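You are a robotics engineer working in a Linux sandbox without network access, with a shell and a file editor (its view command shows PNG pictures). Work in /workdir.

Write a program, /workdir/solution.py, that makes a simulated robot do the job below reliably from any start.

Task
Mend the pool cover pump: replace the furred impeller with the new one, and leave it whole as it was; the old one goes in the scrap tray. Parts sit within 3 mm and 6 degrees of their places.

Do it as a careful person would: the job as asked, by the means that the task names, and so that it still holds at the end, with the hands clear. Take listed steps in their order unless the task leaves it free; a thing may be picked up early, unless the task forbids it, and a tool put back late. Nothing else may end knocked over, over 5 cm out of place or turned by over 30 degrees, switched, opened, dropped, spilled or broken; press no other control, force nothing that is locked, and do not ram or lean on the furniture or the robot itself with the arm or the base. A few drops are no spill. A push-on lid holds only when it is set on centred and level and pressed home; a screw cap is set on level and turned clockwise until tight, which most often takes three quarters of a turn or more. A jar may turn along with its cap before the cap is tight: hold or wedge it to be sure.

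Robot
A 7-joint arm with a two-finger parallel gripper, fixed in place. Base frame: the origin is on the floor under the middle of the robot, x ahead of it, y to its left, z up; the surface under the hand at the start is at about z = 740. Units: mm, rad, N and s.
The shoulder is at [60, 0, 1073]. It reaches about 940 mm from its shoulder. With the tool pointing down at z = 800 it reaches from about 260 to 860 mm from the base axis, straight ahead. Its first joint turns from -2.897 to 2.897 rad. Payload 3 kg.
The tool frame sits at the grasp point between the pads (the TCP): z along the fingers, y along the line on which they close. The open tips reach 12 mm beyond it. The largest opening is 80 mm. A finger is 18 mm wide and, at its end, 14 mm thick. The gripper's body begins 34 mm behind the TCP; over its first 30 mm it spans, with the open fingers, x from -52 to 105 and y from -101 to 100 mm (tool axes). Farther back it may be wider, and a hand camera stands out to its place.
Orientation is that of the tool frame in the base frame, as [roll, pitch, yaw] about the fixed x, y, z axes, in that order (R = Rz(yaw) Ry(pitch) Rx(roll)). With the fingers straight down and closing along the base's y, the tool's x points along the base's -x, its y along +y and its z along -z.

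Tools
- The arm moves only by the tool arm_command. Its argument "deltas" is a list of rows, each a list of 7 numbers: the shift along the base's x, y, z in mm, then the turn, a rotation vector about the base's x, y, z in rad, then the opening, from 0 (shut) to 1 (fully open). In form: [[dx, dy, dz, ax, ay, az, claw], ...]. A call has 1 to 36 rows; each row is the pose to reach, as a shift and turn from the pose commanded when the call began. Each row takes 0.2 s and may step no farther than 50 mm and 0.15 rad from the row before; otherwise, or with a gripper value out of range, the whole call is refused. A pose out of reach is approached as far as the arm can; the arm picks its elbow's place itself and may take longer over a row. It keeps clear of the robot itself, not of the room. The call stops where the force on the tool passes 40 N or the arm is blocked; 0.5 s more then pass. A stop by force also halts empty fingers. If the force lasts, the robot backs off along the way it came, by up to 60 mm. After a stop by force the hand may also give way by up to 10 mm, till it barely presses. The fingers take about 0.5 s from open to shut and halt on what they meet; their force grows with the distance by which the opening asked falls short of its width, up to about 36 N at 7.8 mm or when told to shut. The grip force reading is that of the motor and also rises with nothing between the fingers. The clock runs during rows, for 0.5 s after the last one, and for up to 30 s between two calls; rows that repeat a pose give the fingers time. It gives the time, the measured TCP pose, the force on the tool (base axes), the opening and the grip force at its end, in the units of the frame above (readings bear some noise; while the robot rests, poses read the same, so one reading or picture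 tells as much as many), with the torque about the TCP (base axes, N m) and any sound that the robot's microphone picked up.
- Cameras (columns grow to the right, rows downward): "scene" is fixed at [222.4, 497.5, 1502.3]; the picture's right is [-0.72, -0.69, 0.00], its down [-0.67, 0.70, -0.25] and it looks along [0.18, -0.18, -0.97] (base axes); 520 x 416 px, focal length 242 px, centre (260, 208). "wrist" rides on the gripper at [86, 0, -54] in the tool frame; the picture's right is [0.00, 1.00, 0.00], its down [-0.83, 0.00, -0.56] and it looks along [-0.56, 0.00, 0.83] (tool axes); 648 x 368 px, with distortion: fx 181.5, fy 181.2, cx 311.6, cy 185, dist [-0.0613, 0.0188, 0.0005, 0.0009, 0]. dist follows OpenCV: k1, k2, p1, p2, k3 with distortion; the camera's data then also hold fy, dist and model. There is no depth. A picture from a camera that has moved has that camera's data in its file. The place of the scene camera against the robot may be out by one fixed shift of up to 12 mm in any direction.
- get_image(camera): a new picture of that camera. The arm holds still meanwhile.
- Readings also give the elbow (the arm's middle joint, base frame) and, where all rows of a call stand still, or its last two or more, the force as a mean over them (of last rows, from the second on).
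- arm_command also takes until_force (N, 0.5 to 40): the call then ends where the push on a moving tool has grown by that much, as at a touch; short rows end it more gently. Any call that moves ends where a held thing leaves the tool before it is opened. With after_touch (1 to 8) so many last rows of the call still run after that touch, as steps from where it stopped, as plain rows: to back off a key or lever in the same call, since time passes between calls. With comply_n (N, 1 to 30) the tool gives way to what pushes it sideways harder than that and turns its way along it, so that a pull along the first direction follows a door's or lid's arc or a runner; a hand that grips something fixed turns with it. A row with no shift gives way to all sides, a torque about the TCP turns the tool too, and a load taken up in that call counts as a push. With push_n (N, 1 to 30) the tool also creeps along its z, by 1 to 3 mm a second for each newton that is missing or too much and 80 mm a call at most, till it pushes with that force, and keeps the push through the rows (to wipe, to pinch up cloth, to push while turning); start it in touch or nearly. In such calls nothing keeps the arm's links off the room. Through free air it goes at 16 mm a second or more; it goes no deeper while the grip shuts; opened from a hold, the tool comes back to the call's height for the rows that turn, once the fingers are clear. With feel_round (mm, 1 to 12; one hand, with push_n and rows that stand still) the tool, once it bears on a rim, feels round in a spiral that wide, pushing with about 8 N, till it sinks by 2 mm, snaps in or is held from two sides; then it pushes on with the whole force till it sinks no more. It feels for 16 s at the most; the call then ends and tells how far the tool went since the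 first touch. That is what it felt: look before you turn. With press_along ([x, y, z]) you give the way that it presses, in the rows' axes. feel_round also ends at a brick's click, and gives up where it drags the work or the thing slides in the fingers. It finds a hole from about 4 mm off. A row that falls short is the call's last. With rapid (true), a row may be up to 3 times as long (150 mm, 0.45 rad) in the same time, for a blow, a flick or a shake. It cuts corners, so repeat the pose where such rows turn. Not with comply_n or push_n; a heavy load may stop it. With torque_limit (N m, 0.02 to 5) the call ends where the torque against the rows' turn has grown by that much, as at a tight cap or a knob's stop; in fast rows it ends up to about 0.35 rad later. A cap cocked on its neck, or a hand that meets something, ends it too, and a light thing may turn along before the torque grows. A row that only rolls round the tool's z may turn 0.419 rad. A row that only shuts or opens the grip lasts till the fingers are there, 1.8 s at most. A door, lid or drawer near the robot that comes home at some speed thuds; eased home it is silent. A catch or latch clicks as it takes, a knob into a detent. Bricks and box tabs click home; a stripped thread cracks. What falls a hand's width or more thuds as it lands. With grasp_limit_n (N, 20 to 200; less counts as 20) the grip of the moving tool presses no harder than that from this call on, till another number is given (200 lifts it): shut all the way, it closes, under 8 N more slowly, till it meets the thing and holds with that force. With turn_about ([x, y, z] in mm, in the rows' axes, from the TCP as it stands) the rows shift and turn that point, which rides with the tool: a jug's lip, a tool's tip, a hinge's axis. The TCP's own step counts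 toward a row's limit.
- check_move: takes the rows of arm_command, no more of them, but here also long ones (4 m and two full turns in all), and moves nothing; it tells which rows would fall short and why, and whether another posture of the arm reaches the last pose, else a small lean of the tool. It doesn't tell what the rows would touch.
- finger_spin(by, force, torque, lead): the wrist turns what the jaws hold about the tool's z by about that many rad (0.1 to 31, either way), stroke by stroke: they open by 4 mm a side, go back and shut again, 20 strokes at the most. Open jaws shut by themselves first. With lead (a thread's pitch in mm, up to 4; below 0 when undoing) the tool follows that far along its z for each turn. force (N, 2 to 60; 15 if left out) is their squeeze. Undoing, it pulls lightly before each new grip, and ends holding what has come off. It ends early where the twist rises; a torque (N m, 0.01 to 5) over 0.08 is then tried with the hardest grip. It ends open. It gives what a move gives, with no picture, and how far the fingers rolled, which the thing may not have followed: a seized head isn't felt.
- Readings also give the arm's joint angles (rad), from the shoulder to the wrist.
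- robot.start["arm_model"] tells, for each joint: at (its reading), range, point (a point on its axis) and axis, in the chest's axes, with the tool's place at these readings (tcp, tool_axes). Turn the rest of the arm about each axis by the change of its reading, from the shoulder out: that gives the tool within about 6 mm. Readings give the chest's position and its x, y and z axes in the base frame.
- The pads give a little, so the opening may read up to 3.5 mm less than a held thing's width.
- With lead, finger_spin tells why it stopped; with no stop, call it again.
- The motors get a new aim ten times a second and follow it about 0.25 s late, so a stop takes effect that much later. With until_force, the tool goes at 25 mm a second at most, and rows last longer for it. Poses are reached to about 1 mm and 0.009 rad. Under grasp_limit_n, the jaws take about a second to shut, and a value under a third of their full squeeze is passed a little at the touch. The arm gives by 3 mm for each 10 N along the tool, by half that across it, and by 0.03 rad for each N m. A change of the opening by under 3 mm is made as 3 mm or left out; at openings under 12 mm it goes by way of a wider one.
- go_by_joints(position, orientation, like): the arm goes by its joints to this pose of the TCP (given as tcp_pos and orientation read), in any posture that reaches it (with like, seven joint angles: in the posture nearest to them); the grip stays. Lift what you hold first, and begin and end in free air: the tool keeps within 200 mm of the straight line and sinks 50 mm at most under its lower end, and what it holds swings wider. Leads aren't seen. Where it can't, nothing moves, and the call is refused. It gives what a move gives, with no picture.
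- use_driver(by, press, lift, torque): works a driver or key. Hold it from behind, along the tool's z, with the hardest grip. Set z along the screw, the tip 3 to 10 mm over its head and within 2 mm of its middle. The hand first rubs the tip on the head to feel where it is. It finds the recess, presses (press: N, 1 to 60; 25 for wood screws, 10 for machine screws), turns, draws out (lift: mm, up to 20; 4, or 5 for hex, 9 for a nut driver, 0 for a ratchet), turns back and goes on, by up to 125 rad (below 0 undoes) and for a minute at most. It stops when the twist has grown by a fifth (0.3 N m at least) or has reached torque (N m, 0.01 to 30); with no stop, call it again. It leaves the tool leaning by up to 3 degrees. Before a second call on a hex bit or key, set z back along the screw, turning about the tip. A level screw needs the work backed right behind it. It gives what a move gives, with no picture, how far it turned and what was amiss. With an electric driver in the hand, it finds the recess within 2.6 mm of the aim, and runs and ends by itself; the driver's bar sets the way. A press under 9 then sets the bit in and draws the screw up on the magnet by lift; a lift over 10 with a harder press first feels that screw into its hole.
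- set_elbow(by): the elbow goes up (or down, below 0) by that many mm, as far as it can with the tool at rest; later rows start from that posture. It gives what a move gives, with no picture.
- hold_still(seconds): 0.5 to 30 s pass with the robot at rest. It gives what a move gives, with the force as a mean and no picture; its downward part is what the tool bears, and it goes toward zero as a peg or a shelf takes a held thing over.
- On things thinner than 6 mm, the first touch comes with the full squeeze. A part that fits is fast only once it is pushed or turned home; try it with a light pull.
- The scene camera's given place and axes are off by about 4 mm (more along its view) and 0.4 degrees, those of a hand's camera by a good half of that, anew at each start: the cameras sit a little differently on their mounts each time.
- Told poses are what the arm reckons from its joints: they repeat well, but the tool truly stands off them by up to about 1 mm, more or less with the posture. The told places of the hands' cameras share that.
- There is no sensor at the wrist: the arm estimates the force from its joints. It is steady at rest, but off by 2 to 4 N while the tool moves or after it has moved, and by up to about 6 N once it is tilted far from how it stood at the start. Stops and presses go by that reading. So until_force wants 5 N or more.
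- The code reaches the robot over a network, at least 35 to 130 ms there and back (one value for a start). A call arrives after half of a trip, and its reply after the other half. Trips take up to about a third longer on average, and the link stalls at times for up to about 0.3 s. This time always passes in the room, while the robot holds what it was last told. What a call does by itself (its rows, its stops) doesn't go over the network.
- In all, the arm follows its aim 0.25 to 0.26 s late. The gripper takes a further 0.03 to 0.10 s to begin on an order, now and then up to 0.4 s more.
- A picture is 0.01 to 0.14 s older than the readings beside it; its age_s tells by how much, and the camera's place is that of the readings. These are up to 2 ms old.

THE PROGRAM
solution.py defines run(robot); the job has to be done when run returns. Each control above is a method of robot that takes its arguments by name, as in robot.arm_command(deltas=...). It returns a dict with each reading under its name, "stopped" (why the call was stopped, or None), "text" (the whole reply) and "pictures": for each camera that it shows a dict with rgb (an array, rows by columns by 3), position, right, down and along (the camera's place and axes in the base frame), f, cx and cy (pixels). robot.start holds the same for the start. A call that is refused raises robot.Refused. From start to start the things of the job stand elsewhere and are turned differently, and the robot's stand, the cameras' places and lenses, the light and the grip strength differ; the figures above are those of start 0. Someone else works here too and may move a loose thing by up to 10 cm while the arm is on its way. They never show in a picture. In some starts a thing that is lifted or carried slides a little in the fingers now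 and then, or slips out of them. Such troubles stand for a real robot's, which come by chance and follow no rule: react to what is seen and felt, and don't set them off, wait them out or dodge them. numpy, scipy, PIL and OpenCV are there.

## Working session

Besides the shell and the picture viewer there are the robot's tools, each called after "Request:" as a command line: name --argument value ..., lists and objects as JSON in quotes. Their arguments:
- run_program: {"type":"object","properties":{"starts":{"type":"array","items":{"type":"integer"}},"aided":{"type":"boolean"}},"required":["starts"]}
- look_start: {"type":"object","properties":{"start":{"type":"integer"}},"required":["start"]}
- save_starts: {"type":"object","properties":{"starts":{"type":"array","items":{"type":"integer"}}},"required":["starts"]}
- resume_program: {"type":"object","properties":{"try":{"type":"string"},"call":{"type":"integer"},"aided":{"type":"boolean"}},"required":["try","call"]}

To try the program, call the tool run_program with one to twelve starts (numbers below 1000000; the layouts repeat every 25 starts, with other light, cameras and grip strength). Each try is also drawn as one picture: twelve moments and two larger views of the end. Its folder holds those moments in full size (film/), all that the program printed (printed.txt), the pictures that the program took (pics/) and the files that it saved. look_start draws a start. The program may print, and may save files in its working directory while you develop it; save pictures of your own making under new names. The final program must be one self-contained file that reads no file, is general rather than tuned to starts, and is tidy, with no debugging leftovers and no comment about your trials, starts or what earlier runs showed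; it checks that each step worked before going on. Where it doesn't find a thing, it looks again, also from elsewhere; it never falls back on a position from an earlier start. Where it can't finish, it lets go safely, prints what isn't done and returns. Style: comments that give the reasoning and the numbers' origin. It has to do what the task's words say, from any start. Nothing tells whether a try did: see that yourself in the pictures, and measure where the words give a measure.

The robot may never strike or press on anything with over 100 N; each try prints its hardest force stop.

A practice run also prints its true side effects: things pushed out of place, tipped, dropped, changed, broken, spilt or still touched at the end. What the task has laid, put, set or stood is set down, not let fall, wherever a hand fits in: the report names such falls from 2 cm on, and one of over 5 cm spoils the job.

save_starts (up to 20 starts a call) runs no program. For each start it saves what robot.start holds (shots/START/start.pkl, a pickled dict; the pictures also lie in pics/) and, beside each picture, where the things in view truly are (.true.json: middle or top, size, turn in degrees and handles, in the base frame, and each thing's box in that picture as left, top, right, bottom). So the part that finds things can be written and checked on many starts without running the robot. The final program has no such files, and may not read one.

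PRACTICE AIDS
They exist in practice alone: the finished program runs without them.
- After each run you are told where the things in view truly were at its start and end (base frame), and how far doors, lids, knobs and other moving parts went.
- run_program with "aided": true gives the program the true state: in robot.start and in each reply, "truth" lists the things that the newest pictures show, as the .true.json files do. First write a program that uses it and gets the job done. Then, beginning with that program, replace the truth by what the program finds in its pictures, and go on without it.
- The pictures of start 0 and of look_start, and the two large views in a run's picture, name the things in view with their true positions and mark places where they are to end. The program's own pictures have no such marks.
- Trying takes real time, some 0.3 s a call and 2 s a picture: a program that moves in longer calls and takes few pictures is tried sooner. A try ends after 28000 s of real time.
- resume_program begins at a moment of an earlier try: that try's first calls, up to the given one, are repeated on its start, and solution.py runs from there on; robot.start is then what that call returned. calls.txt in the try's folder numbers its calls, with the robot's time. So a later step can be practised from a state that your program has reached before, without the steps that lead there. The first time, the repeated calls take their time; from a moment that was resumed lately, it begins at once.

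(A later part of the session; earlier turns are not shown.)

```bash
cd /workdir; cat src/c_fit.py src/d_search.py src/e_arm.py
```

```text
def find_edges(view, thing, scene, span):
    """Seek the thing's colour borders in the picture, up to span pixels to either side of where they should be.

    Gives, for each point on them: its place, the direction across the border (scaled to pixels per mm), how many
    pixels that way the border was found, and how clearly (0 to 1).
    """
    eye, pieces = view.eye, []
    for solid, centre, axes in thing.solids():
        local, along = outline(solid, (eye - centre) @ axes, 2.5 * norm(centre - eye) / view.f[0])
        pieces.append((centre + local @ axes.T, along @ axes.T, np.full(len(local), id(solid))))
    points, tangents, owners = (np.concatenate(column) for column in zip(*pieces))
    distance, pixels = norm(points - eye, axis=1), view.project(points)

    # A border counts if its solid shows on just one side of it, with another colour on the other side.
    across = unit(np.cross(tangents, points - eye))
    nudge = across * (1.3 * distance / view.f[0])[:, None]
    (depth_a, colour_a, owner_a), (depth_b, colour_b, owner_b) = (
        cast([thing, *scene, view.hand], eye, unit(points + s * nudge - eye)) for s in (-1, 1))
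    mine = owner_a == owners
    own, other = np.where(mine, colour_a, colour_b), np.where(mine, colour_b, colour_a)
    across = np.where(mine[:, None], across, -across)
    keep = ((mine != (owner_b == owners)) & (own != other) & view.inside(pixels, span + 2)
            & (np.minimum(depth_a, depth_b) > distance - 14))
    # Against the leaflet a border is as good as against the table, but not against the fingers.
    keep &= ~np.isin(np.where(mine, owner_b, owner_a), [id(solid) for solid in view.hand.shape.solids])
    other = np.where(other == MASK, TABLE, other)
    points, tangents, across, own, other, pixels = (a[keep] for a in (points, tangents, across, own, other, pixels))
    if not len(points):
        return points, across, np.zeros(0), np.zeros(0)

    lengthwise = unit(view.project(points + 0.1 * tangents) - pixels)
    outward = (view.project(points + 0.1 * across) - pixels) / 0.1
    outward -= lengthwise * (outward * lengthwise).sum(axis=1, keepdims=True)
    offsets = np.arange(-span - 2, span + 2.1, 0.5)
    line = pixels[:, None] + unit(outward)[:, None] * offsets[:, None]
    profile = sum(view.sample(line + k * lengthwise[:, None]) for k in (-1, 0, 1)) / 3
    slope = norm(profile[:, 6:-2] - profile[:, 2:-6], axis=-1)
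    suits, offsets = view.rather(own[:, None], other[:, None], line), offsets[4:-4]
    # Of the slope's peaks, take the one that is steep, near, and has the right colours 2 pixels to either side.
    score = slope * (1.25 + suits[:, :-8]) * (1.25 - suits[:, 8:]) * np.exp(-(offsets / (1.2 * span)) ** 2)
    score *= np.pad((slope[:, 1:-1] >= slope[:, :-2]) & (slope[:, 1:-1] > slope[:, 2:]), ((0, 0), (1, 1)))
    rows, best = np.arange(len(points)), np.maximum(np.argmax(score, axis=1), 1)
    before, top, after = (slope[rows, best + k] for k in (-1, 0, 1))
    found = offsets[best] + np.clip(0.25 * (before - after) / np.minimum(before - 2 * top + after, -1e-6), -0.5, 0.5)
    return points, across * norm(outward, axis=1)[:, None], found, score[rows, best] / (score[rows, best] + 50)


def fit(thing, scene, views, spread, spans=(6, 4, 3, 2), calibrate=False):
    """Move the thing till its outline lies on the pictures' edges; gives the share of the outline that was found.

    spread tells how far its pose may be off: mm along, then degrees about x, y and z. With calibrate, the camera's
    mount (off by some 2.5 mm and 0.25 degrees, says the robot's data) is fitted along with it.
    """
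    size, mount = 12 if calibrate else 6, views[0].mount
    stiffness = np.r_[spread[:3], np.radians(spread[3:]), [2.5] * 3, [rad(0.25)] * 3][:size] ** -2.0
    total, support = np.r_[np.zeros(6), mount], 0.0
    for span in spans:
        pivot, pieces = thing.middle, []
        for view in views:
            points, across, found, clear = find_edges(view, thing, scene, span)
            pieces.append((np.hstack([across, np.cross(points - pivot, across), -across @ view.axes,
                                      -np.cross(points - view.eye, across) @ view.axes])[:, :size], found, clear))
        rows, found, clear = (np.concatenate(column) for column in zip(*pieces))
        if len(found) < 12:
            return 0.0
        step = np.zeros(size)
        for tolerance in np.geomspace(span / 2, max(0.6, span / 6), 5):  # least squares that weeds out strays
            weight = clear / (1 + ((found - rows @ step) / tolerance) ** 2)
            step = np.linalg.solve(rows.T @ (rows * weight[:, None]) + np.diag(stiffness),
                                   rows.T @ (weight * found) - stiffness * total[:size])
        total[:size] += step
        mount[:] = total[6:]
        thing.p = pivot + step[:3] + turn(step[3:6]) @ (thing.p - pivot)
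        thing.R = turn(step[3:6]) @ thing.R
        # The pictures are good to about 1.2 pixels, the shapes to about 0.7 mm.
        support = np.mean((np.abs(found - rows @ step) < np.maximum(1.2, 0.7 * norm(rows[:, :3], axis=1))) & (clear > 0.3))
    return support


def align_vanes(thing, view):
    """Turn an impeller about its axis till the edges of its six vanes lie where the picture changes most."""
    level = np.sqrt(view.rgb.mean(axis=2) + 10)  # so that edges in the shade count as well
    change = cv2.GaussianBlur(np.hypot(cv2.Sobel(level, -1, 1, 0), cv2.Sobel(level, -1, 0, 1)), (0, 0), 0.7)
    vane = [(r, 52) for r in range(8, 21, 2)] + [(20.5, z) for z in range(43, 52, 2)] + [(14, 42), (17, 42)]
    local = np.array([r * heading(rad(a)) + z * Z for a in range(0, 360, 60) for r, z in vane])
    angles, scores = np.radians(range(-30, 30, 2)), []
    for angle in angles:
        trial = Thing(thing.name, thing.p, thing.R @ turn(Z, angle))
        points = trial.p + local @ trial.R.T
        seen = cast([trial, view.hand], view.eye, unit(points - view.eye))[0] > norm(points - view.eye, axis=1) - 4
        found = cv2.remap(change, view.project(points)[None].astype(np.float32), None, cv2.INTER_LINEAR)[0]
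        scores.append(found @ seen / max(seen.sum(), 1))
    thing.R = thing.R @ turn(Z, angles[np.argmax(np.roll(scores, 1) + 2 * np.array(scores) + np.roll(scores, -1))])


# ------------------------------------------------------------------ finding things
# The colours that tell each thing from afar.
CUES = {'pump': (BLUE,), 'tray': (RED,), 'holder': (ORANGE,), 'print': (BLACK,),
        'cage': (BLACK,), 'chamber': (CYAN,), 'old impeller': (BROWN,), 'new impeller': (BLACK, WHITE)}
# The tilts (degrees) at which each part's outline lets it rest on the table.
RESTS = {'cage': (0, 90, 141, 180), 'chamber': (0, 90, 180), 'old impeller': (0, 74, 150), 'new impeller': (0, 74, 150)}
PALE = (TABLE, WHITE, GREY)


class Backdrop:
    """What a view would show of the known things alone; only a departure from that speaks for one more."""

    def __init__(self, view, scene):
        self.view = view
        size = view.rgb[::2, ::2].shape[:2]
        depth, colour, _ = cast([*scene, view.hand], view.eye, view.rays(view.grid(2)))
        self.depth, self.colour = depth.reshape(size), colour.reshape(size)

    def evidence(self, points, colour):
        """From -1 to 1 for each point: is it there, in that colour? Also whether that would show plainly."""
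        pixels = self.view.project(points)
        u = np.clip(np.rint(pixels[..., 0] / 2).astype(int), 0, self.depth.shape[1] - 1)
        v = np.clip(np.rint(pixels[..., 1] / 2).astype(int), 0, self.depth.shape[0] - 1)
        behind = self.colour[v, u]
        seen = (self.view.inside(pixels) & (behind != MASK) & (behind != colour)
                & (norm(points - self.view.eye, axis=-1) < self.depth[v, u] + 4))
        plain = seen & ~(np.isin(colour, PALE) & np.isin(behind, PALE))
        return self.view.rather(colour, np.where(seen, behind, TABLE), pixels) * seen, plain


def crosswise(points, eye):
    """Two directions at right angles to the line of sight."""
    side = unit(np.cross(points - eye, Z + 0.01 * X))
    return side, unit(np.cross(points - eye, side))


def surface(thing, eye, count):
    """Evenly spread points (from count by count rays) on what faces the eye, their colours, and the area of each."""
    size, (side, up) = thing.shape.radius, crosswise(thing.middle, eye)
    a, b = (g.reshape(-1, 1) for g in np.meshgrid(*[np.linspace(-size, size, count)] * 2))
    rays = unit(thing.middle + a * side + b * up - eye)
    depth, colour, _ = cast([thing], eye, rays)
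    hit = np.isfinite(depth)
    return eye + rays[hit] * depth[hit, None], colour[hit], (2 * size / count) ** 2


def merit(thing, backdrops, shifts=np.zeros((1, 3)), count=60):
    """The area that speaks for the thing less that against it, at each shift of its place."""
    total = 0
    for backdrop in backdrops:
        points, colours, area = surface(thing, backdrop.view.eye, count)
        total += backdrop.evidence(points + shifts[:, None], colours)[0].sum(axis=1) * area
    return total


def agreement(thing, backdrops):
    """From -1 to 1: do the pictures have the thing's colours where those would show plainly?"""
    good = shown = 0.0
    for backdrop in backdrops:
        points, colours, _ = surface(thing, backdrop.view.eye, 60)
        evidence, plain = backdrop.evidence(points, colours)
        good += evidence @ plain / max(len(points), 1)
        shown += plain.sum() / max(len(points), 1)
    return good / max(shown, 0.12)  # a mere glimpse proves little


def likely_places(colour, size, height, backdrops, scene, centre, radius):
    """Up to three places round centre where the views show a lone patch of that colour, size and height."""
    steps = np.arange(-radius, radius + 1, np.clip(size / 2, 5, 12))
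    places = centre[:2] + np.stack(np.meshgrid(steps, steps), axis=-1).reshape(-1, 2)
    places = np.c_[places, ground(scene, places) + height]
    score = np.zeros(len(places))
    for backdrop in backdrops:
        side, up = crosswise(places, backdrop.view.eye)
        ring = np.stack([math.cos(a) * side + math.sin(a) * up for a in np.radians(range(0, 360, 60))])
        core = backdrop.evidence(places + 0.55 * size * ring, colour)[0]
        rim = backdrop.evidence(places + 2.2 * size * ring, colour)[0]
        score += (np.maximum(core + 0.5, -0.3) * (core != 0) - 1.2 * np.maximum(rim, 0)).mean(axis=0)
    found = []
    while len(found) < 3 and score.max() > 0.3:
        found.append(places[np.argmax(score)])
        score[norm((places - found[-1])[:, :2], axis=1) < 25 + size] = 0
    return found


def guesses(like, tilts, backdrops, scene, centre, radius):
    """For each tilt and each likely place, the thing in the turns and shifts that suit the views best."""
    shifts = np.array([(a, b, 0) for a in range(-20, 21, 4) for b in range(-20, 21, 4)], float)
    for colour, tilt in itertools.product(CUES[like.name], tilts):
        patch = next(solid for solid in like.shape.solids if solid.colour == colour)
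        model = Thing(like.name, np.zeros(3), turn(Y, rad(tilt)), like.shape)
        height = (model.R @ patch.centre)[2] - (model.lowest if tilt else 0)
        turns = range(0, 360, 15) if like.name in FIXTURES or 0 < tilt < 180 else (0,)
        for place in likely_places(colour, patch.half[1], height, backdrops, scene, centre, radius):
            trials = []
            for angle in turns:
                axes = turn(Z, rad(angle)) @ model.R
                thing = Thing(like.name, place - axes @ patch.centre, axes, like.shape)
                merits = merit(thing, backdrops, shifts, 26)
                thing.p += shifts[np.argmax(merits)]
                trials.append((merits.max(), thing))
            # The second and third best get a chance too, since a pale end hardly shows on the table.
            yield from (trial for trial in sorted(trials, key=lambda trial: -trial[0])[:3] if trial[0] > 0)


def can_be(thing, scene):
    """A part is neither sunk in the table nor afloat."""
    low = thing.lowest - TABLE_Z
    return thing.name in FIXTURES or -6 < low < 9 or low > 0 and not all(thing.clears(other, 9) for other in scene)


def best_fit(trials, backdrops, scene, spread, expected=False):
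    """Fit each trial pose and give the one that the views bear out best, or None if they bear out none."""
    best, best_value, views = None, 0, [backdrop.view for backdrop in backdrops]
    for thing in trials:
        support = fit(thing, scene, views, spread)
        if 'impeller' in thing.name and support > 0.35:
            align_vanes(thing, min(views, key=lambda view: norm(view.eye - thing.p)))
            support = fit(thing, scene, views, spread, (3, 2))
        value = max(merit(thing, backdrops)[0], 1) * support ** 3
        if value > best_value and support > 0.45 and can_be(thing, [*scene, views[0].hand]):
            # A right pose finds 70 to 95 % of its outline; a chance likeness finds about half. Where the thing is
            # expected, one kind of evidence will do: a white wheel has little colour, a black cage few clear edges.
            colours = agreement(thing, backdrops)
            if (support > 0.62 and colours > (-0.1 if expected else 0.3)) or (expected and colours > 0.7):
                best, best_value = thing, value
    return best


def spread_of(thing):
    return (8, 8, 0.3, 0.02, 0.02, 12) if thing.name in FIXTURES else (8, 8, 5, 4, 4, 12)


def search(like, views, scene, centre, radius, hints=(), leaning=False):
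    """A thing like this within about radius of centre, or near one of the hinted poses; None if none shows."""
    where = [Backdrop(view, scene) for view in views], scene, centre, radius
    trials = list(guesses(like, RESTS.get(like.name, (0,)), *where))
    if leaning and like.name in RESTS:  # a fallen part may have come to rest against something, at any tilt
        trials += sorted(guesses(like, (25, 50, 105, 125, 165), *where), key=lambda trial: -trial[0])[:10]
    return best_fit([*hints, *(thing for _, thing in trials)], where[0], scene, spread_of(like))


# ------------------------------------------------------------------ the arm
SHOULDER = np.array([60.0, 0.0, 1073.0])
CAMERA = np.array([86.0, 0.0, -54.0])  # in the tool frame
FULL_OPENING = 80.0
SHUT = 4.0  # nothing that the fingers are meant to hold is thinner


class Mishap(Exception):
    """A step went wrong; look again and have another go."""


class Stuck(Exception):
    """The job can't be finished."""


def outward(p):
    return bearing(p - SHOULDER)


def unwound(az, p):
    """az as the last joint can take it at p: its range is centred 45 degrees left of the outward direction."""
    return outward(p) + rad(45) + wrap(az - outward(p) - rad(45))


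class Pose(namedtuple('Pose', 'p az lean')):
    """A tool pose with a level closing line. The camera looks along az, and lean swings the fingers that way."""

    @property
    def R(self):
        return turn(Z, self.az) @ turn(Y, -self.lean) @ np.diag([-1.0, 1.0, -1.0])

    def shifted(self, by):
        return self._replace(p=self.p + by)

    def at_height(self, z):
        return self._replace(p=flat(self.p) + z * Z)

    def towards(self, other, share):
        return Pose(*(a + (b - a) * share for a, b in zip(self, other)))

    def hand(self, gap):
        return Thing('hand', self.p, self.R, hand_bulk(round(gap)))

    def in_reach(self):
        """Whether the joints allow this pose with room to spare, with the elbow up. Lengths are the arm model's."""
        axis, out = self.R[:, 2], heading(outward(self.p))
        flange = self.p - 207 * axis - SHOULDER
        wrist = flange - 88 * unit(flange - axis * (flange @ axis))
        stretch, upper, fore = norm(wrist), 327, 393
        if not 300 < stretch < upper + fore - 20:
            return False
        # The forearm's axis is 12 degrees off its line. Where the tool points nearly along it or beyond it,
        # the wrist flips over, and then runs into its limits.
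        forearm = (math.asin(wrist[2] / stretch) - rad(12)
                   - math.acos((stretch ** 2 + fore ** 2 - upper ** 2) / (2 * stretch * fore)))
        bend, aside = wrap(forearm - math.atan2(axis[2], axis @ out)), math.asin(abs(axis @ np.cross(Z, out)))
        return ((bend > rad(6) or aside > rad(15) and bend > -aside)
                and abs(self.az - outward(self.p) - rad(45)) < rad(155))


def legs(start, goal):
    """Pairs of poses that lead to goal. A hand that leans far is righted on the way, so that the wrist can't flip."""
    corners = [start, goal]
    if norm(flat(goal.p - start.p)) > 60 or abs(goal.az - start.az) > rad(15):
        corners[1:1] = [pose._replace(lean=np.clip(pose.lean, rad(-11), rad(11))) for pose in corners]
    return zip(corners, corners[1:])


def extent(a, b):
    """About how far the hand's parts move sideways between two poses."""
    return norm(flat(b.p - a.p)) + 120 * (abs(b.az - a.az) + abs(b.lean - a.lean))


class Arm:
    def __init__(self, robot):
        self.robot, self.state = robot, robot.start
        self.opening = self.gap

    @property
    def p(self):
        return np.array(self.state['tcp_pos'], float)

    @property
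    def R(self):
        return Rotation.from_euler('xyz', self.state['orientation']).as_matrix()

    @property
    def pose(self):
        az = unwound(bearing(self.R[:, 1]) - rad(90), self.p)
        return Pose(self.p, az, math.atan2(self.R[:, 2] @ heading(az), -self.R[2, 2]))

    @property
    def gap(self):
        return float(self.state['finger_gap'])

    @property
    def push(self):
        """How hard the tool presses down; below 0 when it pulls up."""
        return self.state['ft_force'][2]

    def heard(self, sound):
        return any('heard' in line and sound in line for line in self.state['text'].splitlines())

    def row(self, shift, rotation=(0, 0, 0)):
        return [float(value) for value in (*shift, *rotation, min(self.opening / FULL_OPENING, 1))]

    def rows(self, poses):
        rows, last = [], np.zeros(3)
        for pose in poses:
            short = Rotation.from_matrix(pose.R @ self.R.T).as_rotvec()
            # Past a half turn, keep going the same way round.
            last = min(short, short - 2 * math.pi * unit(short), key=lambda rotation: norm(rotation - last))
            rows.append(self.row(pose.p - self.p, last))
        return rows

    def send(self, rows, **limits):
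        """Run the rows; False if the call was cut short."""
        gripping = self.opening == 0 and self.gap > SHUT
        self.state = self.robot.arm_command(deltas=rows, **limits)
        if gripping and self.gap < SHUT:
            raise Mishap("the fingers are empty")
        return not self.state['stopped']

    def follow(self, way, step, **limits):
        """Go through these poses by at most step mm and 0.12 rad a row; False if something stopped the tool."""
        poses = []
        for a, b in zip([self.pose, *way], way):
            count = math.ceil(max(norm(b.p - a.p) / step, (abs(b.az - a.az) + abs(b.lean - a.lean)) / 0.12, 0.1))
            poses += [a.towards(b, (k + 1) / count) for k in range(count)]
        # 24 rows stay under a half turn.
        return all(self.send(self.rows(poses[k:k + 24]), **limits) for k in range(0, len(poses), 24))

    def move(self, *way, step=40):
        if not self.follow(way, step) or norm(self.p - way[-1].p) > 6:
            raise Mishap(f"the arm didn't get there ({self.state['stopped'] or 'out of reach'})")

    def lower(self, z, beyond=0, force=6):
        """Go down to z and that much beyond, the last of the way slowly; False if the tool touched something."""
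        goal, stop = self.pose.at_height(z - beyond), np.inf
        while True:
            if ((self.p[2] < z + 14 or self.follow([goal.at_height(z + 10)], 4.5, until_force=force))
                    and self.follow([goal], 2, until_force=force)):
                return True
            # The force reading wanders by some newtons, so an early stop counts only if it comes twice at one height.
            if self.p[2] < z + 2 or self.p[2] > stop - 1.5:
                return False
            stop = self.p[2]

    def nudge(self, up):
        """Shift the commanded height, whatever the arm has given way by."""
        count = max(math.ceil(abs(up) / 2), 1)
        return self.send([self.row(up * Z * (k + 1) / count) for k in range(count)])

    def press(self, limit):
        """Push down in short steps till something snaps in or the force is at limit, and ease off; True on a snap."""
        start, asked, free = self.p[2], 0.0, True
        while free and not self.heard('snap') and self.push < limit and asked < 40:
            step = 3 if self.push < limit - 8 else 1.5
            asked += step
            free = self.nudge(-step)
        snapped = self.heard('snap')
        if free and asked:
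            self.nudge(asked - (start - self.p[2]))
        return snapped

    def open_to(self, opening):
        self.opening = opening
        self.send([self.row((0, 0, 0))] * 3)

    def wait(self, seconds):
        self.state = self.robot.hold_still(seconds=seconds)

    def can_pass(self, poses):
        """Ask the robot whether it can go through these poses, in steps short enough to turn the right way round."""
        path = []
        for start, goal in zip([self.pose, *poses], poses):
            for a, b in legs(start, goal):
                count = math.ceil((abs(b.az - a.az) + abs(b.lean - a.lean) + norm(b.p - a.p) / 400) / 0.9)
                path += [a.towards(b, (k + 1) / count) for k in range(count)]
        try:
            return 'fall short' not in self.robot.check_move(deltas=self.rows(path))['text']
        except self.robot.Refused:
            return False

    def unflip(self):
        """Should the wrist have flipped over all the same, rise and go by the joints to the usual posture."""
        if abs(self.state['joint angles'][4]) > 2.5:
            way = outward(self.p)
            self.follow([Pose(self.p + 150 * Z, way, rad(45))], 20)
            goal = Pose(flat(SHOULDER) + 450 * heading(way) + 1100 * Z, way, 0.0)
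            self.state = self.robot.go_by_joints(position=goal.p.tolist(), like=[way, -0.3, 0, 2.3, 0, 1, 0],
                                                 orientation=Rotation.from_matrix(goal.R).as_euler('xyz').tolist())
```

```bash
cd /workdir; cat src/f_world.py tail.py
```

```text
# ------------------------------------------------------------------ knowing where things are
# Heights over the pump's foot: where each part's foot belongs, and the top of what it has to pass on its way there.
SEAT = {'old impeller': 54.5, 'new impeller': 54.5, 'chamber': 88.0, 'cage': 88.0}
ENTRY = {'old impeller': 95.0, 'new impeller': 95.0, 'chamber': 116.0, 'cage': 148.0}
ACROSS = heading(rad(45))  # the bench stands ahead and to the left; its near edge is 330 to 400 mm away
BENCH = 680 * ACROSS + TABLE_Z * Z
CARRY = 21  # mm a row
RESTING = (8, 8, 0.05, 0.01, 0.01, 5)  # the spread for a part whose height and tilt are known


class Scene:
    """What is known of the things on the bench, and the moves that keep that up to date."""

    def __init__(self, robot):
        self.robot, self.arm = robot, Arm(robot)
        self.things = {}
        self.held = None  # the part in the hand, in the tool frame
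        self.fast = []  # the parts that are part of the pump, from the inside out, in the pump's frame
        self.mount = np.zeros(6)
        self.overview = []

    def others(self, name=None):
        """All known things but this one, the held part among them."""
        held = [self.carried(self.arm)] if self.held else []
        return [thing for thing in [*self.things.values(), *held] if thing.name != name]

    def carried(self, tool):
        return Thing(self.held.name, tool.p + tool.R @ self.held.p, tool.R @ self.held.R)

    def hold(self, part, tool):
        self.held = Thing(part.name, (part.p - tool.p) @ tool.R, tool.R.T @ part.R)

    def seated(self, name, yaw=0.0):
        pump = self.things['pump']
        return Thing(name, pump.at(SEAT[name]), pump.R @ turn(Z, yaw))

    def on_pump(self, part):
        return norm(flat(part.p - self.things['pump'].p)) < 22 and part.p[2] > TABLE_Z + 45 and part.tilt < rad(30)

    def reshape_pump(self):
        """The pump is seen, and moves, as one with its outermost part; that hides the inner ones."""
        cover = [solid._replace(centre=centre, axes=axes) for part in self.fast[-1:] for solid, centre, axes in part.solids()]
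        self.things['pump'].shape = Shape(*SHAPES['pump'].solids, *cover)

    def look(self):
        picture = self.robot.get_image(camera='wrist')['pictures']['wrist']
        return View(picture, Thing('hand', self.arm.p, self.arm.R, hand_in_sight(round(self.arm.gap))), self.mount)

    # -------------------------------------------------------------- getting about
    def is_free(self, body, margin, above=TABLE_Z):
        return body.lowest >= above + margin and all(body.clears(thing, margin) for thing in self.things.values())

    def safe_height(self, pose, floor):
        """The least height, from the pose's own up, that is clear. A held part may slide by 12 mm, so it gets more."""
        while not (self.is_free(pose.hand(self.arm.gap), 9, floor)
                   and (not self.held or self.is_free(self.carried(pose), 16))):
            pose = pose.shifted(5 * Z)
        return pose.p[2]

    def travel(self, goal):
        """Up, over and down to goal. A part is carried low and gently, so that it comes to no harm if it slips."""
        start = self.arm.pose
        # The empty hand passes over the height of any loose part (85 mm): one may stand where I haven't seen it.
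        floor = TABLE_Z + (80 if extent(start, goal) > 60 and not self.held else 0)
        way = [start]
        for a, b in legs(start, goal):
            way += [a.towards(b, share) for share in np.linspace(0, 1, 1 + math.ceil(extent(a, b) / 20))[1:]]
        way = [pose.at_height(min(start.p[2], goal.p[2])) for pose in way]
        heights = np.array([self.safe_height(pose, floor) for pose in way])
        # Be up one step before an obstacle, stay up till one step after it, and don't dip between two.
        heights = np.max([heights, np.r_[heights[1:], goal.p[2]], np.r_[start.p[2], heights[:-1]]], axis=0)
        heights = np.minimum(np.maximum.accumulate(heights), np.maximum.accumulate(heights[::-1])[::-1])
        if not self.held:
            heights = np.maximum(heights, np.linspace(start.p[2], goal.p[2], len(way)))
        self.arm.move(*(pose.at_height(z) for pose, z in zip(way, heights)), goal, step=CARRY if self.held else 40)

    def survey(self, stations):
        """Pictures from high up, at (heading in degrees, distance, camera's turn from outward in degrees)."""
        poses = [Pose(flat(SHOULDER) + far * heading(rad(way)) + 1045 * Z, rad(way + spin), 0.0)
                 for way, far, spin in stations]
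        if norm(poses[-1].p - self.arm.p) < norm(poses[0].p - self.arm.p):
            poses.reverse()
        views = []
        for pose in poses:
            self.travel(pose)
            views.append(self.look())
        return views

    def close_views(self, place, distance):
        """Two pictures of a place from different sides, with nothing in the way if that can be had."""
        options = []
        for spin, lean, far in itertools.product(range(-100, 200, 20), (0, 15, 30), (0, 40, 80, 140)):
            pose = Pose(place, outward(place) + rad(spin), rad(lean))
            # Aim a little under the camera's axis: the fingers fill the picture's other half.
            eye = place - (distance + far) * pose.R @ unit(np.array([-0.42, 0, 0.91]))
            pose = pose._replace(p=eye - pose.R @ CAMERA)
            if pose.p[2] > TABLE_Z + 100 and pose.in_reach():
                hidden = cast(self.others(), eye, unit(place - eye)[None])[0][0] < distance + far - 35
                options.append((400 * hidden + far + lean + abs(abs(spin) - 40) / 2, pose))
        poses = []
        for _, pose in sorted(options, key=lambda option: option[0]):
            if (len(poses) < 2 and all(abs(pose.az - other.az) > rad(55) for other in poses)
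                    and self.is_free(pose.hand(FULL_OPENING), 15, TABLE_Z + 70)):
                poses.append(pose)
        views = []
        for pose in sorted(poses, key=lambda pose: abs(pose.az - self.arm.pose.az)):
            self.travel(pose)
            views.append(self.look())
        return views or [self.look()]

    # -------------------------------------------------------------- seeing
    def keep(self, thing, views):
        """Note a thing's pose. A part that nearly rests in a known way is taken to: that fixes its distance better."""
        if thing.name in RESTS:
            scene = self.others(thing.name)
            rest = min(np.radians(RESTS[thing.name]), key=lambda tilt: abs(tilt - thing.tilt))
            R = turn(unit(np.cross(Z, thing.R[:, 2])), rest - thing.tilt) @ thing.R
            resting = Thing(thing.name, thing.middle - R @ thing.shape.centre, R)
            level = self.seated(thing.name).p[2] if self.on_pump(thing) else ground(scene, resting.middle[None])[0]
            drop = (resting.lowest if rest else resting.p[2]) - level
            if abs(rest - thing.tilt) < rad(8) and abs(drop) < 4:
                resting.p -= drop * Z
                if fit(resting, scene, views, RESTING, (3, 2)) > 0.45:
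                    thing = resting
        self.things[thing.name] = thing

    def confirm(self, name, views):
        """Fit the thing where it should be, or else seek it within the 10 cm by which someone may have moved it."""
        known, scene = self.things[name], self.others(name)
        thing = best_fit([known.copy()], [Backdrop(view, scene) for view in views], scene, spread_of(known), expected=True)
        if thing is None:
            thing = search(known, views, scene, known.middle, 125, self.hints(name))
            if thing is None:
                return False
            if name not in FIXTURES and max(thing.tilt, known.tilt) < rad(9):
                thing.R = thing.R @ turn(Z, known.yaw - thing.yaw)  # a round part doesn't show its turn
        self.keep(thing, views)
        return True

    def hints(self, name):
        """A part that fell over the pump may be on it again, at any depth."""
        if name not in SEAT:
            return []
        seat = self.seated(name)
        return [Thing(name, seat.p + up * Z, seat.R) for up in np.arange(0, ENTRY[name] - SEAT[name] + 8, 8)]

    def find(self, name, near=None, views=()):
        """Look for a thing: in these views, then near that place, then from ever more sides."""
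        like = self.things.pop(name, None) or Thing(name, BENCH)
        rounds = [lambda: views, lambda: [] if near is None else self.close_views(flat(near) + (TABLE_Z + 30) * Z, 270),
                  *(partial(self.survey, stations) for stations in SURVEYS)]
        for take in rounds:
            wide = take()
            thing = wide and search(like, wide, self.others(), BENCH, 480, self.hints(name), leaning=True)
            if thing:
                close = self.close_views(thing.middle, 2 * like.shape.radius + 100)
                thing = search(like, close, self.others(), thing.middle, 50, [thing, *self.hints(name)], leaning=True)
                if thing:
                    return self.keep(thing, close)
        raise Stuck(f"I can't find the {name}")

    def update(self, name, view):
        """Bring a thing's pose up to date from this view, or else go and look for it."""
        if self.confirm(name, [view]):
            return
        if not self.held:
            self.find(name, self.things[name].middle)
        elif not self.confirm(name, self.close_views(self.things[name].middle, 330)):
            raise Mishap(f"I can't see the {name}")

    def check_hold(self, view):
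        """Measure how the held part sits now: it may have slid down in the fingers, or swung between them."""
        believed, scene, tcp = self.carried(view.hand), self.others(self.held.name), view.hand.p
        backdrops = [Backdrop(view, scene)]
        for swings in ((0,), range(-90, 91, 12)):
            trials = [Thing(believed.name, tcp + R @ (believed.p - tcp) - slide * Z, R @ believed.R)
                      for R in (turn(view.hand.R[:, 1], rad(swing)) for swing in swings) for slide in range(0, 21, 4)]
            part = best_fit(trials, backdrops, scene, (5, 5, 5, 4, 4, 4), expected=True)
            if part:
                break
        else:
            return  # the fingers' gap says that it is there, so touch has to tell the rest
        if part.R[:, 2] @ believed.R[:, 2] > math.cos(rad(5)):  # one picture tells a tilt to a few degrees only
            part = Thing(part.name, believed.p + part.middle - believed.middle, believed.R)
            fit(part, scene, [view], (4, 4, 4, 0.01, 0.01, 0.01), (3, 2, 2))
        self.hold(part, view.hand)

    def take_stock(self):
        """Find everything, and the camera's true place on the hand."""
        self.fast = [Thing(name, SEAT[name] * Z) for name in ('old impeller', 'chamber', 'cage')]
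        self.things['pump'] = Thing('pump', BENCH)
        self.reshape_pump()
        like = self.things.pop('pump')
        for stations in SURVEYS:
            self.overview = self.survey(stations)
            pump = search(like, self.overview, [], BENCH, 430)
            if pump:
                break
        else:
            raise Stuck("I can't find the pump")
        self.things['pump'] = pump

        # With only the last joint turning, an error of the mount makes the pump seem to circle; that tells it.
        over = flat(SHOULDER) + min(norm(flat(pump.p - SHOULDER)), 740) * heading(outward(pump.p)) + 965 * Z
        views = []
        for spin in (-85, 0, 90, 180):
            self.travel(Pose(over, outward(over) + rad(spin), 0.0))
            views.append(self.look())
        fits = []
        for quarter in range(4):  # from afar the outlet hardly shows, and without it the pump is square
            trial, self.mount[:] = Thing('pump', pump.p, pump.R @ turn(Z, rad(90 * quarter)), pump.shape), 0
            support = fit(trial, [], views, (8, 8, 0.7, 0.05, 0.05, 5), (8, 6, 4, 3, 2, 2), calibrate=True)
            fits.append((support, trial, self.mount.copy()))
        support, self.things['pump'], self.mount[:] = max(fits, key=lambda result: result[0])
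        if support < 0.68:
            self.mount[:] = 0
            raise Mishap("the pump wasn't where I saw it")

        self.overview += views
        mark = search(Thing('print', BENCH), self.overview, self.others(), BENCH + 250 * heading(outward(BENCH)), 400)
        if mark:
            self.things['leaflet'] = Thing('leaflet', mark.p, mark.R)
        for name in ('tray', 'holder', 'new impeller'):
            thing = search(Thing(name, BENCH), self.overview, self.others(), BENCH, 430)
            if thing:
                self.keep(thing, self.overview)
            elif name != 'holder':  # the holder is only an obstacle
                self.find(name)
        return True


SURVEYS = (((25, 420, 0), (50, 400, 0), (75, 420, 0)),
           ((25, 680, 90), (50, 700, 170), (75, 680, -90)),
           ((0, 400, 20), (50, 330, 0), (100, 400, -20)))


# ---- development logging
import pickle as _pk, time as _t, traceback as _tb
_log=open('log.txt','w'); _T={}; _J=[None]; _n=[0]
_NM={'pool cover pump':'pump','strainer cage':'cage','pump chamber':'chamber','furred impeller':'old impeller','new impeller':'new impeller','scrap':'tray','impeller holder':'holder'}
np.set_printoptions(suppress=True,precision=1,linewidth=200)
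def L(*a): print('%6.1f'%_J[0].arm.state['clock'],*a,file=_log,flush=True)
def _ps(p): return '%s az%.0f l%.0f'%(np.round(p.p,1),np.degrees(p.az-outward(p.p)),np.degrees(p.lean))
def _ts(t):
    s='%s p%s tilt%.0f yaw%.0f'%(t.name,t.p,np.degrees(t.tilt),np.degrees(t.yaw))
    if t.name in _T and _T[t.name][1]==_n[0]:
        r=_T[t.name][0]; c=np.array(r.get('centre',r.get('top'))); m=t.at({'pump':47.5,'cage':42.5,'chamber':30,'holder':16,'tray':4}.get(t.name,30.5))+(9*t.R[:,0] if t.name=='pump' else 0)
        s+=' ERR%s true tilt %s yaw %s'%(m-c,r.get('tilt'),r['yaw'])
    return s
class _Rob:
    def __init__(s,r): s.r=r; s.start=r.start; s.Refused=r.Refused; s.calls=0
    def __getattr__(s,k):
        def f(**kw):
            s.calls+=1; r=getattr(s.r,k)(**kw)
            if k=='get_image':
                _n[0]+=1
                for t in r.get('truth',[]):
                    if t['name'] in _NM: _T[_NM[t['name']]]=(t,_n[0])
            elif k=='check_move':
                if 'short' in r['text']: L('   check_move',r['text'].split('(',1)[1][:45])
            else:
                h=[x for x in r['text'].split('\n') if 'heard' in x]
                if r['stopped'] or h: L('   #%d'%s.calls,(r['stopped'] or '').replace('the force on the tool changed by as much as was asked','TOUCH').split(';')[0][:90],h,'z',r['tcp_pos'][2],'F',r['ft_force'],'gap',r['finger_gap'])
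            return r
        return f
def _wrap(cls,name,pre=None,post=None):
    f=getattr(cls,name)
    def g(self,*a,**k):
        if pre: pre(self,*a,**k)
        try: r=f(self,*a,**k)
        except (Mishap,Stuck) as e:
            if not hasattr(e,'seen'): e.seen=1; L('!! #%d'%self.robot.calls,name,repr(e))
            raise
        if post: post(self,r,*a,**k)
        return r
    setattr(cls,name,g)
def _save(self,v):
    _pk.dump(dict(pic=dict(rgb=v.rgb.astype(np.uint8),position=v.told_eye,right=v.told_axes[:,0],down=v.told_axes[:,1],along=v.told_axes[:,2],f=v.f[0],fy=v.f[1],cx=v.centre[0]+.5,cy=v.centre[1]+.5,dist=v.dist),hand=(v.hand.p,v.hand.R,self.arm.gap),mount=self.mount.copy(),
        things=[(t.name,t.p,t.R) for t in self.others()],fast=[(t.name,t.p,t.R) for t in self.fast],held=self.held and self.held.name,truth={k:t for k,(t,n) in _T.items() if n==_n[0]}),open('v%03d.pkl'%_n[0],'wb'))
_wrap(Scene,'look',post=_save)
_wrap(Scene,'keep',post=lambda s,r,t,v:L(' v%d keep'%_n[0],_ts(t)))
_wrap(Scene,'confirm',post=lambda s,r,n,v:r or L(' v%d NOT CONFIRMED'%_n[0],n,_ts(s.things[n])))
_wrap(Scene,'find',pre=lambda s,n,*a:L('FIND',n))
_wrap(Scene,'check_hold',post=lambda s,r,v:L(' v%d hold'%_n[0],s.held.p,_ts(s.carried(v.hand)),'gap',s.arm.gap))
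_wrap(Scene,'take_stock',post=lambda s,r:L('mount',s.mount[:3],np.degrees(s.mount[3:]),_ts(s.things['pump']),'MISSING' if len(s.things)<5 else '',list(s.things)))
_wrap(Planner,'plan',post=lambda s,r,p,*a:L(' plan',p.name,_ps(r.grasp),'w',r.width,r.opening,'->',r.target.where,r.target.tilt and round(np.degrees(r.target.tilt)),_ps(r.release)) if r else L(' NO PLAN',_ts(p)))
_wrap(Hands,'grasp',post=lambda s,r,n,w:L(' picked',n,s.held.p,'gap',s.arm.gap))
_wrap(Hands,'is_in',post=lambda s,r,n:L(' is_in',r,'foot',s.carried(s.arm).p-s.seated(n).p,'F',s.arm.state['ft_force']))
_wrap(Hands,'handle',pre=lambda s,n,w,**k:L('HANDLE #%d'%s.robot.calls,n,w,k or ''))
for _k in ('set_down','insert','lift','recover','travel','attempt','bring','approach'): _wrap(Job,_k)
def _mv(self,*way,_f=Arm.move,**k):
    try: _f(self,*way,**k)
    except Mishap as e:
        if 'get there' in str(e): L('   move to',_ps(way[-1]),'ended',_ps(self.pose),self.state['joint angles'],[x for x in self.state['text'].split('\n') if 'reach' in x])
        raise
Arm.move=_mv
_init=Job.__init__
def _i(self,r): _J[0]=self; _init(self,r)
Job.__init__=_i
_run=run
def run(robot):
    t=_t.process_time()
    try: _run(_Rob(robot))
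    except Exception: L(_tb.format_exc()); raise
    L('END cpu %.0f'%(_t.process_time()-t),'pics',_n[0])
```

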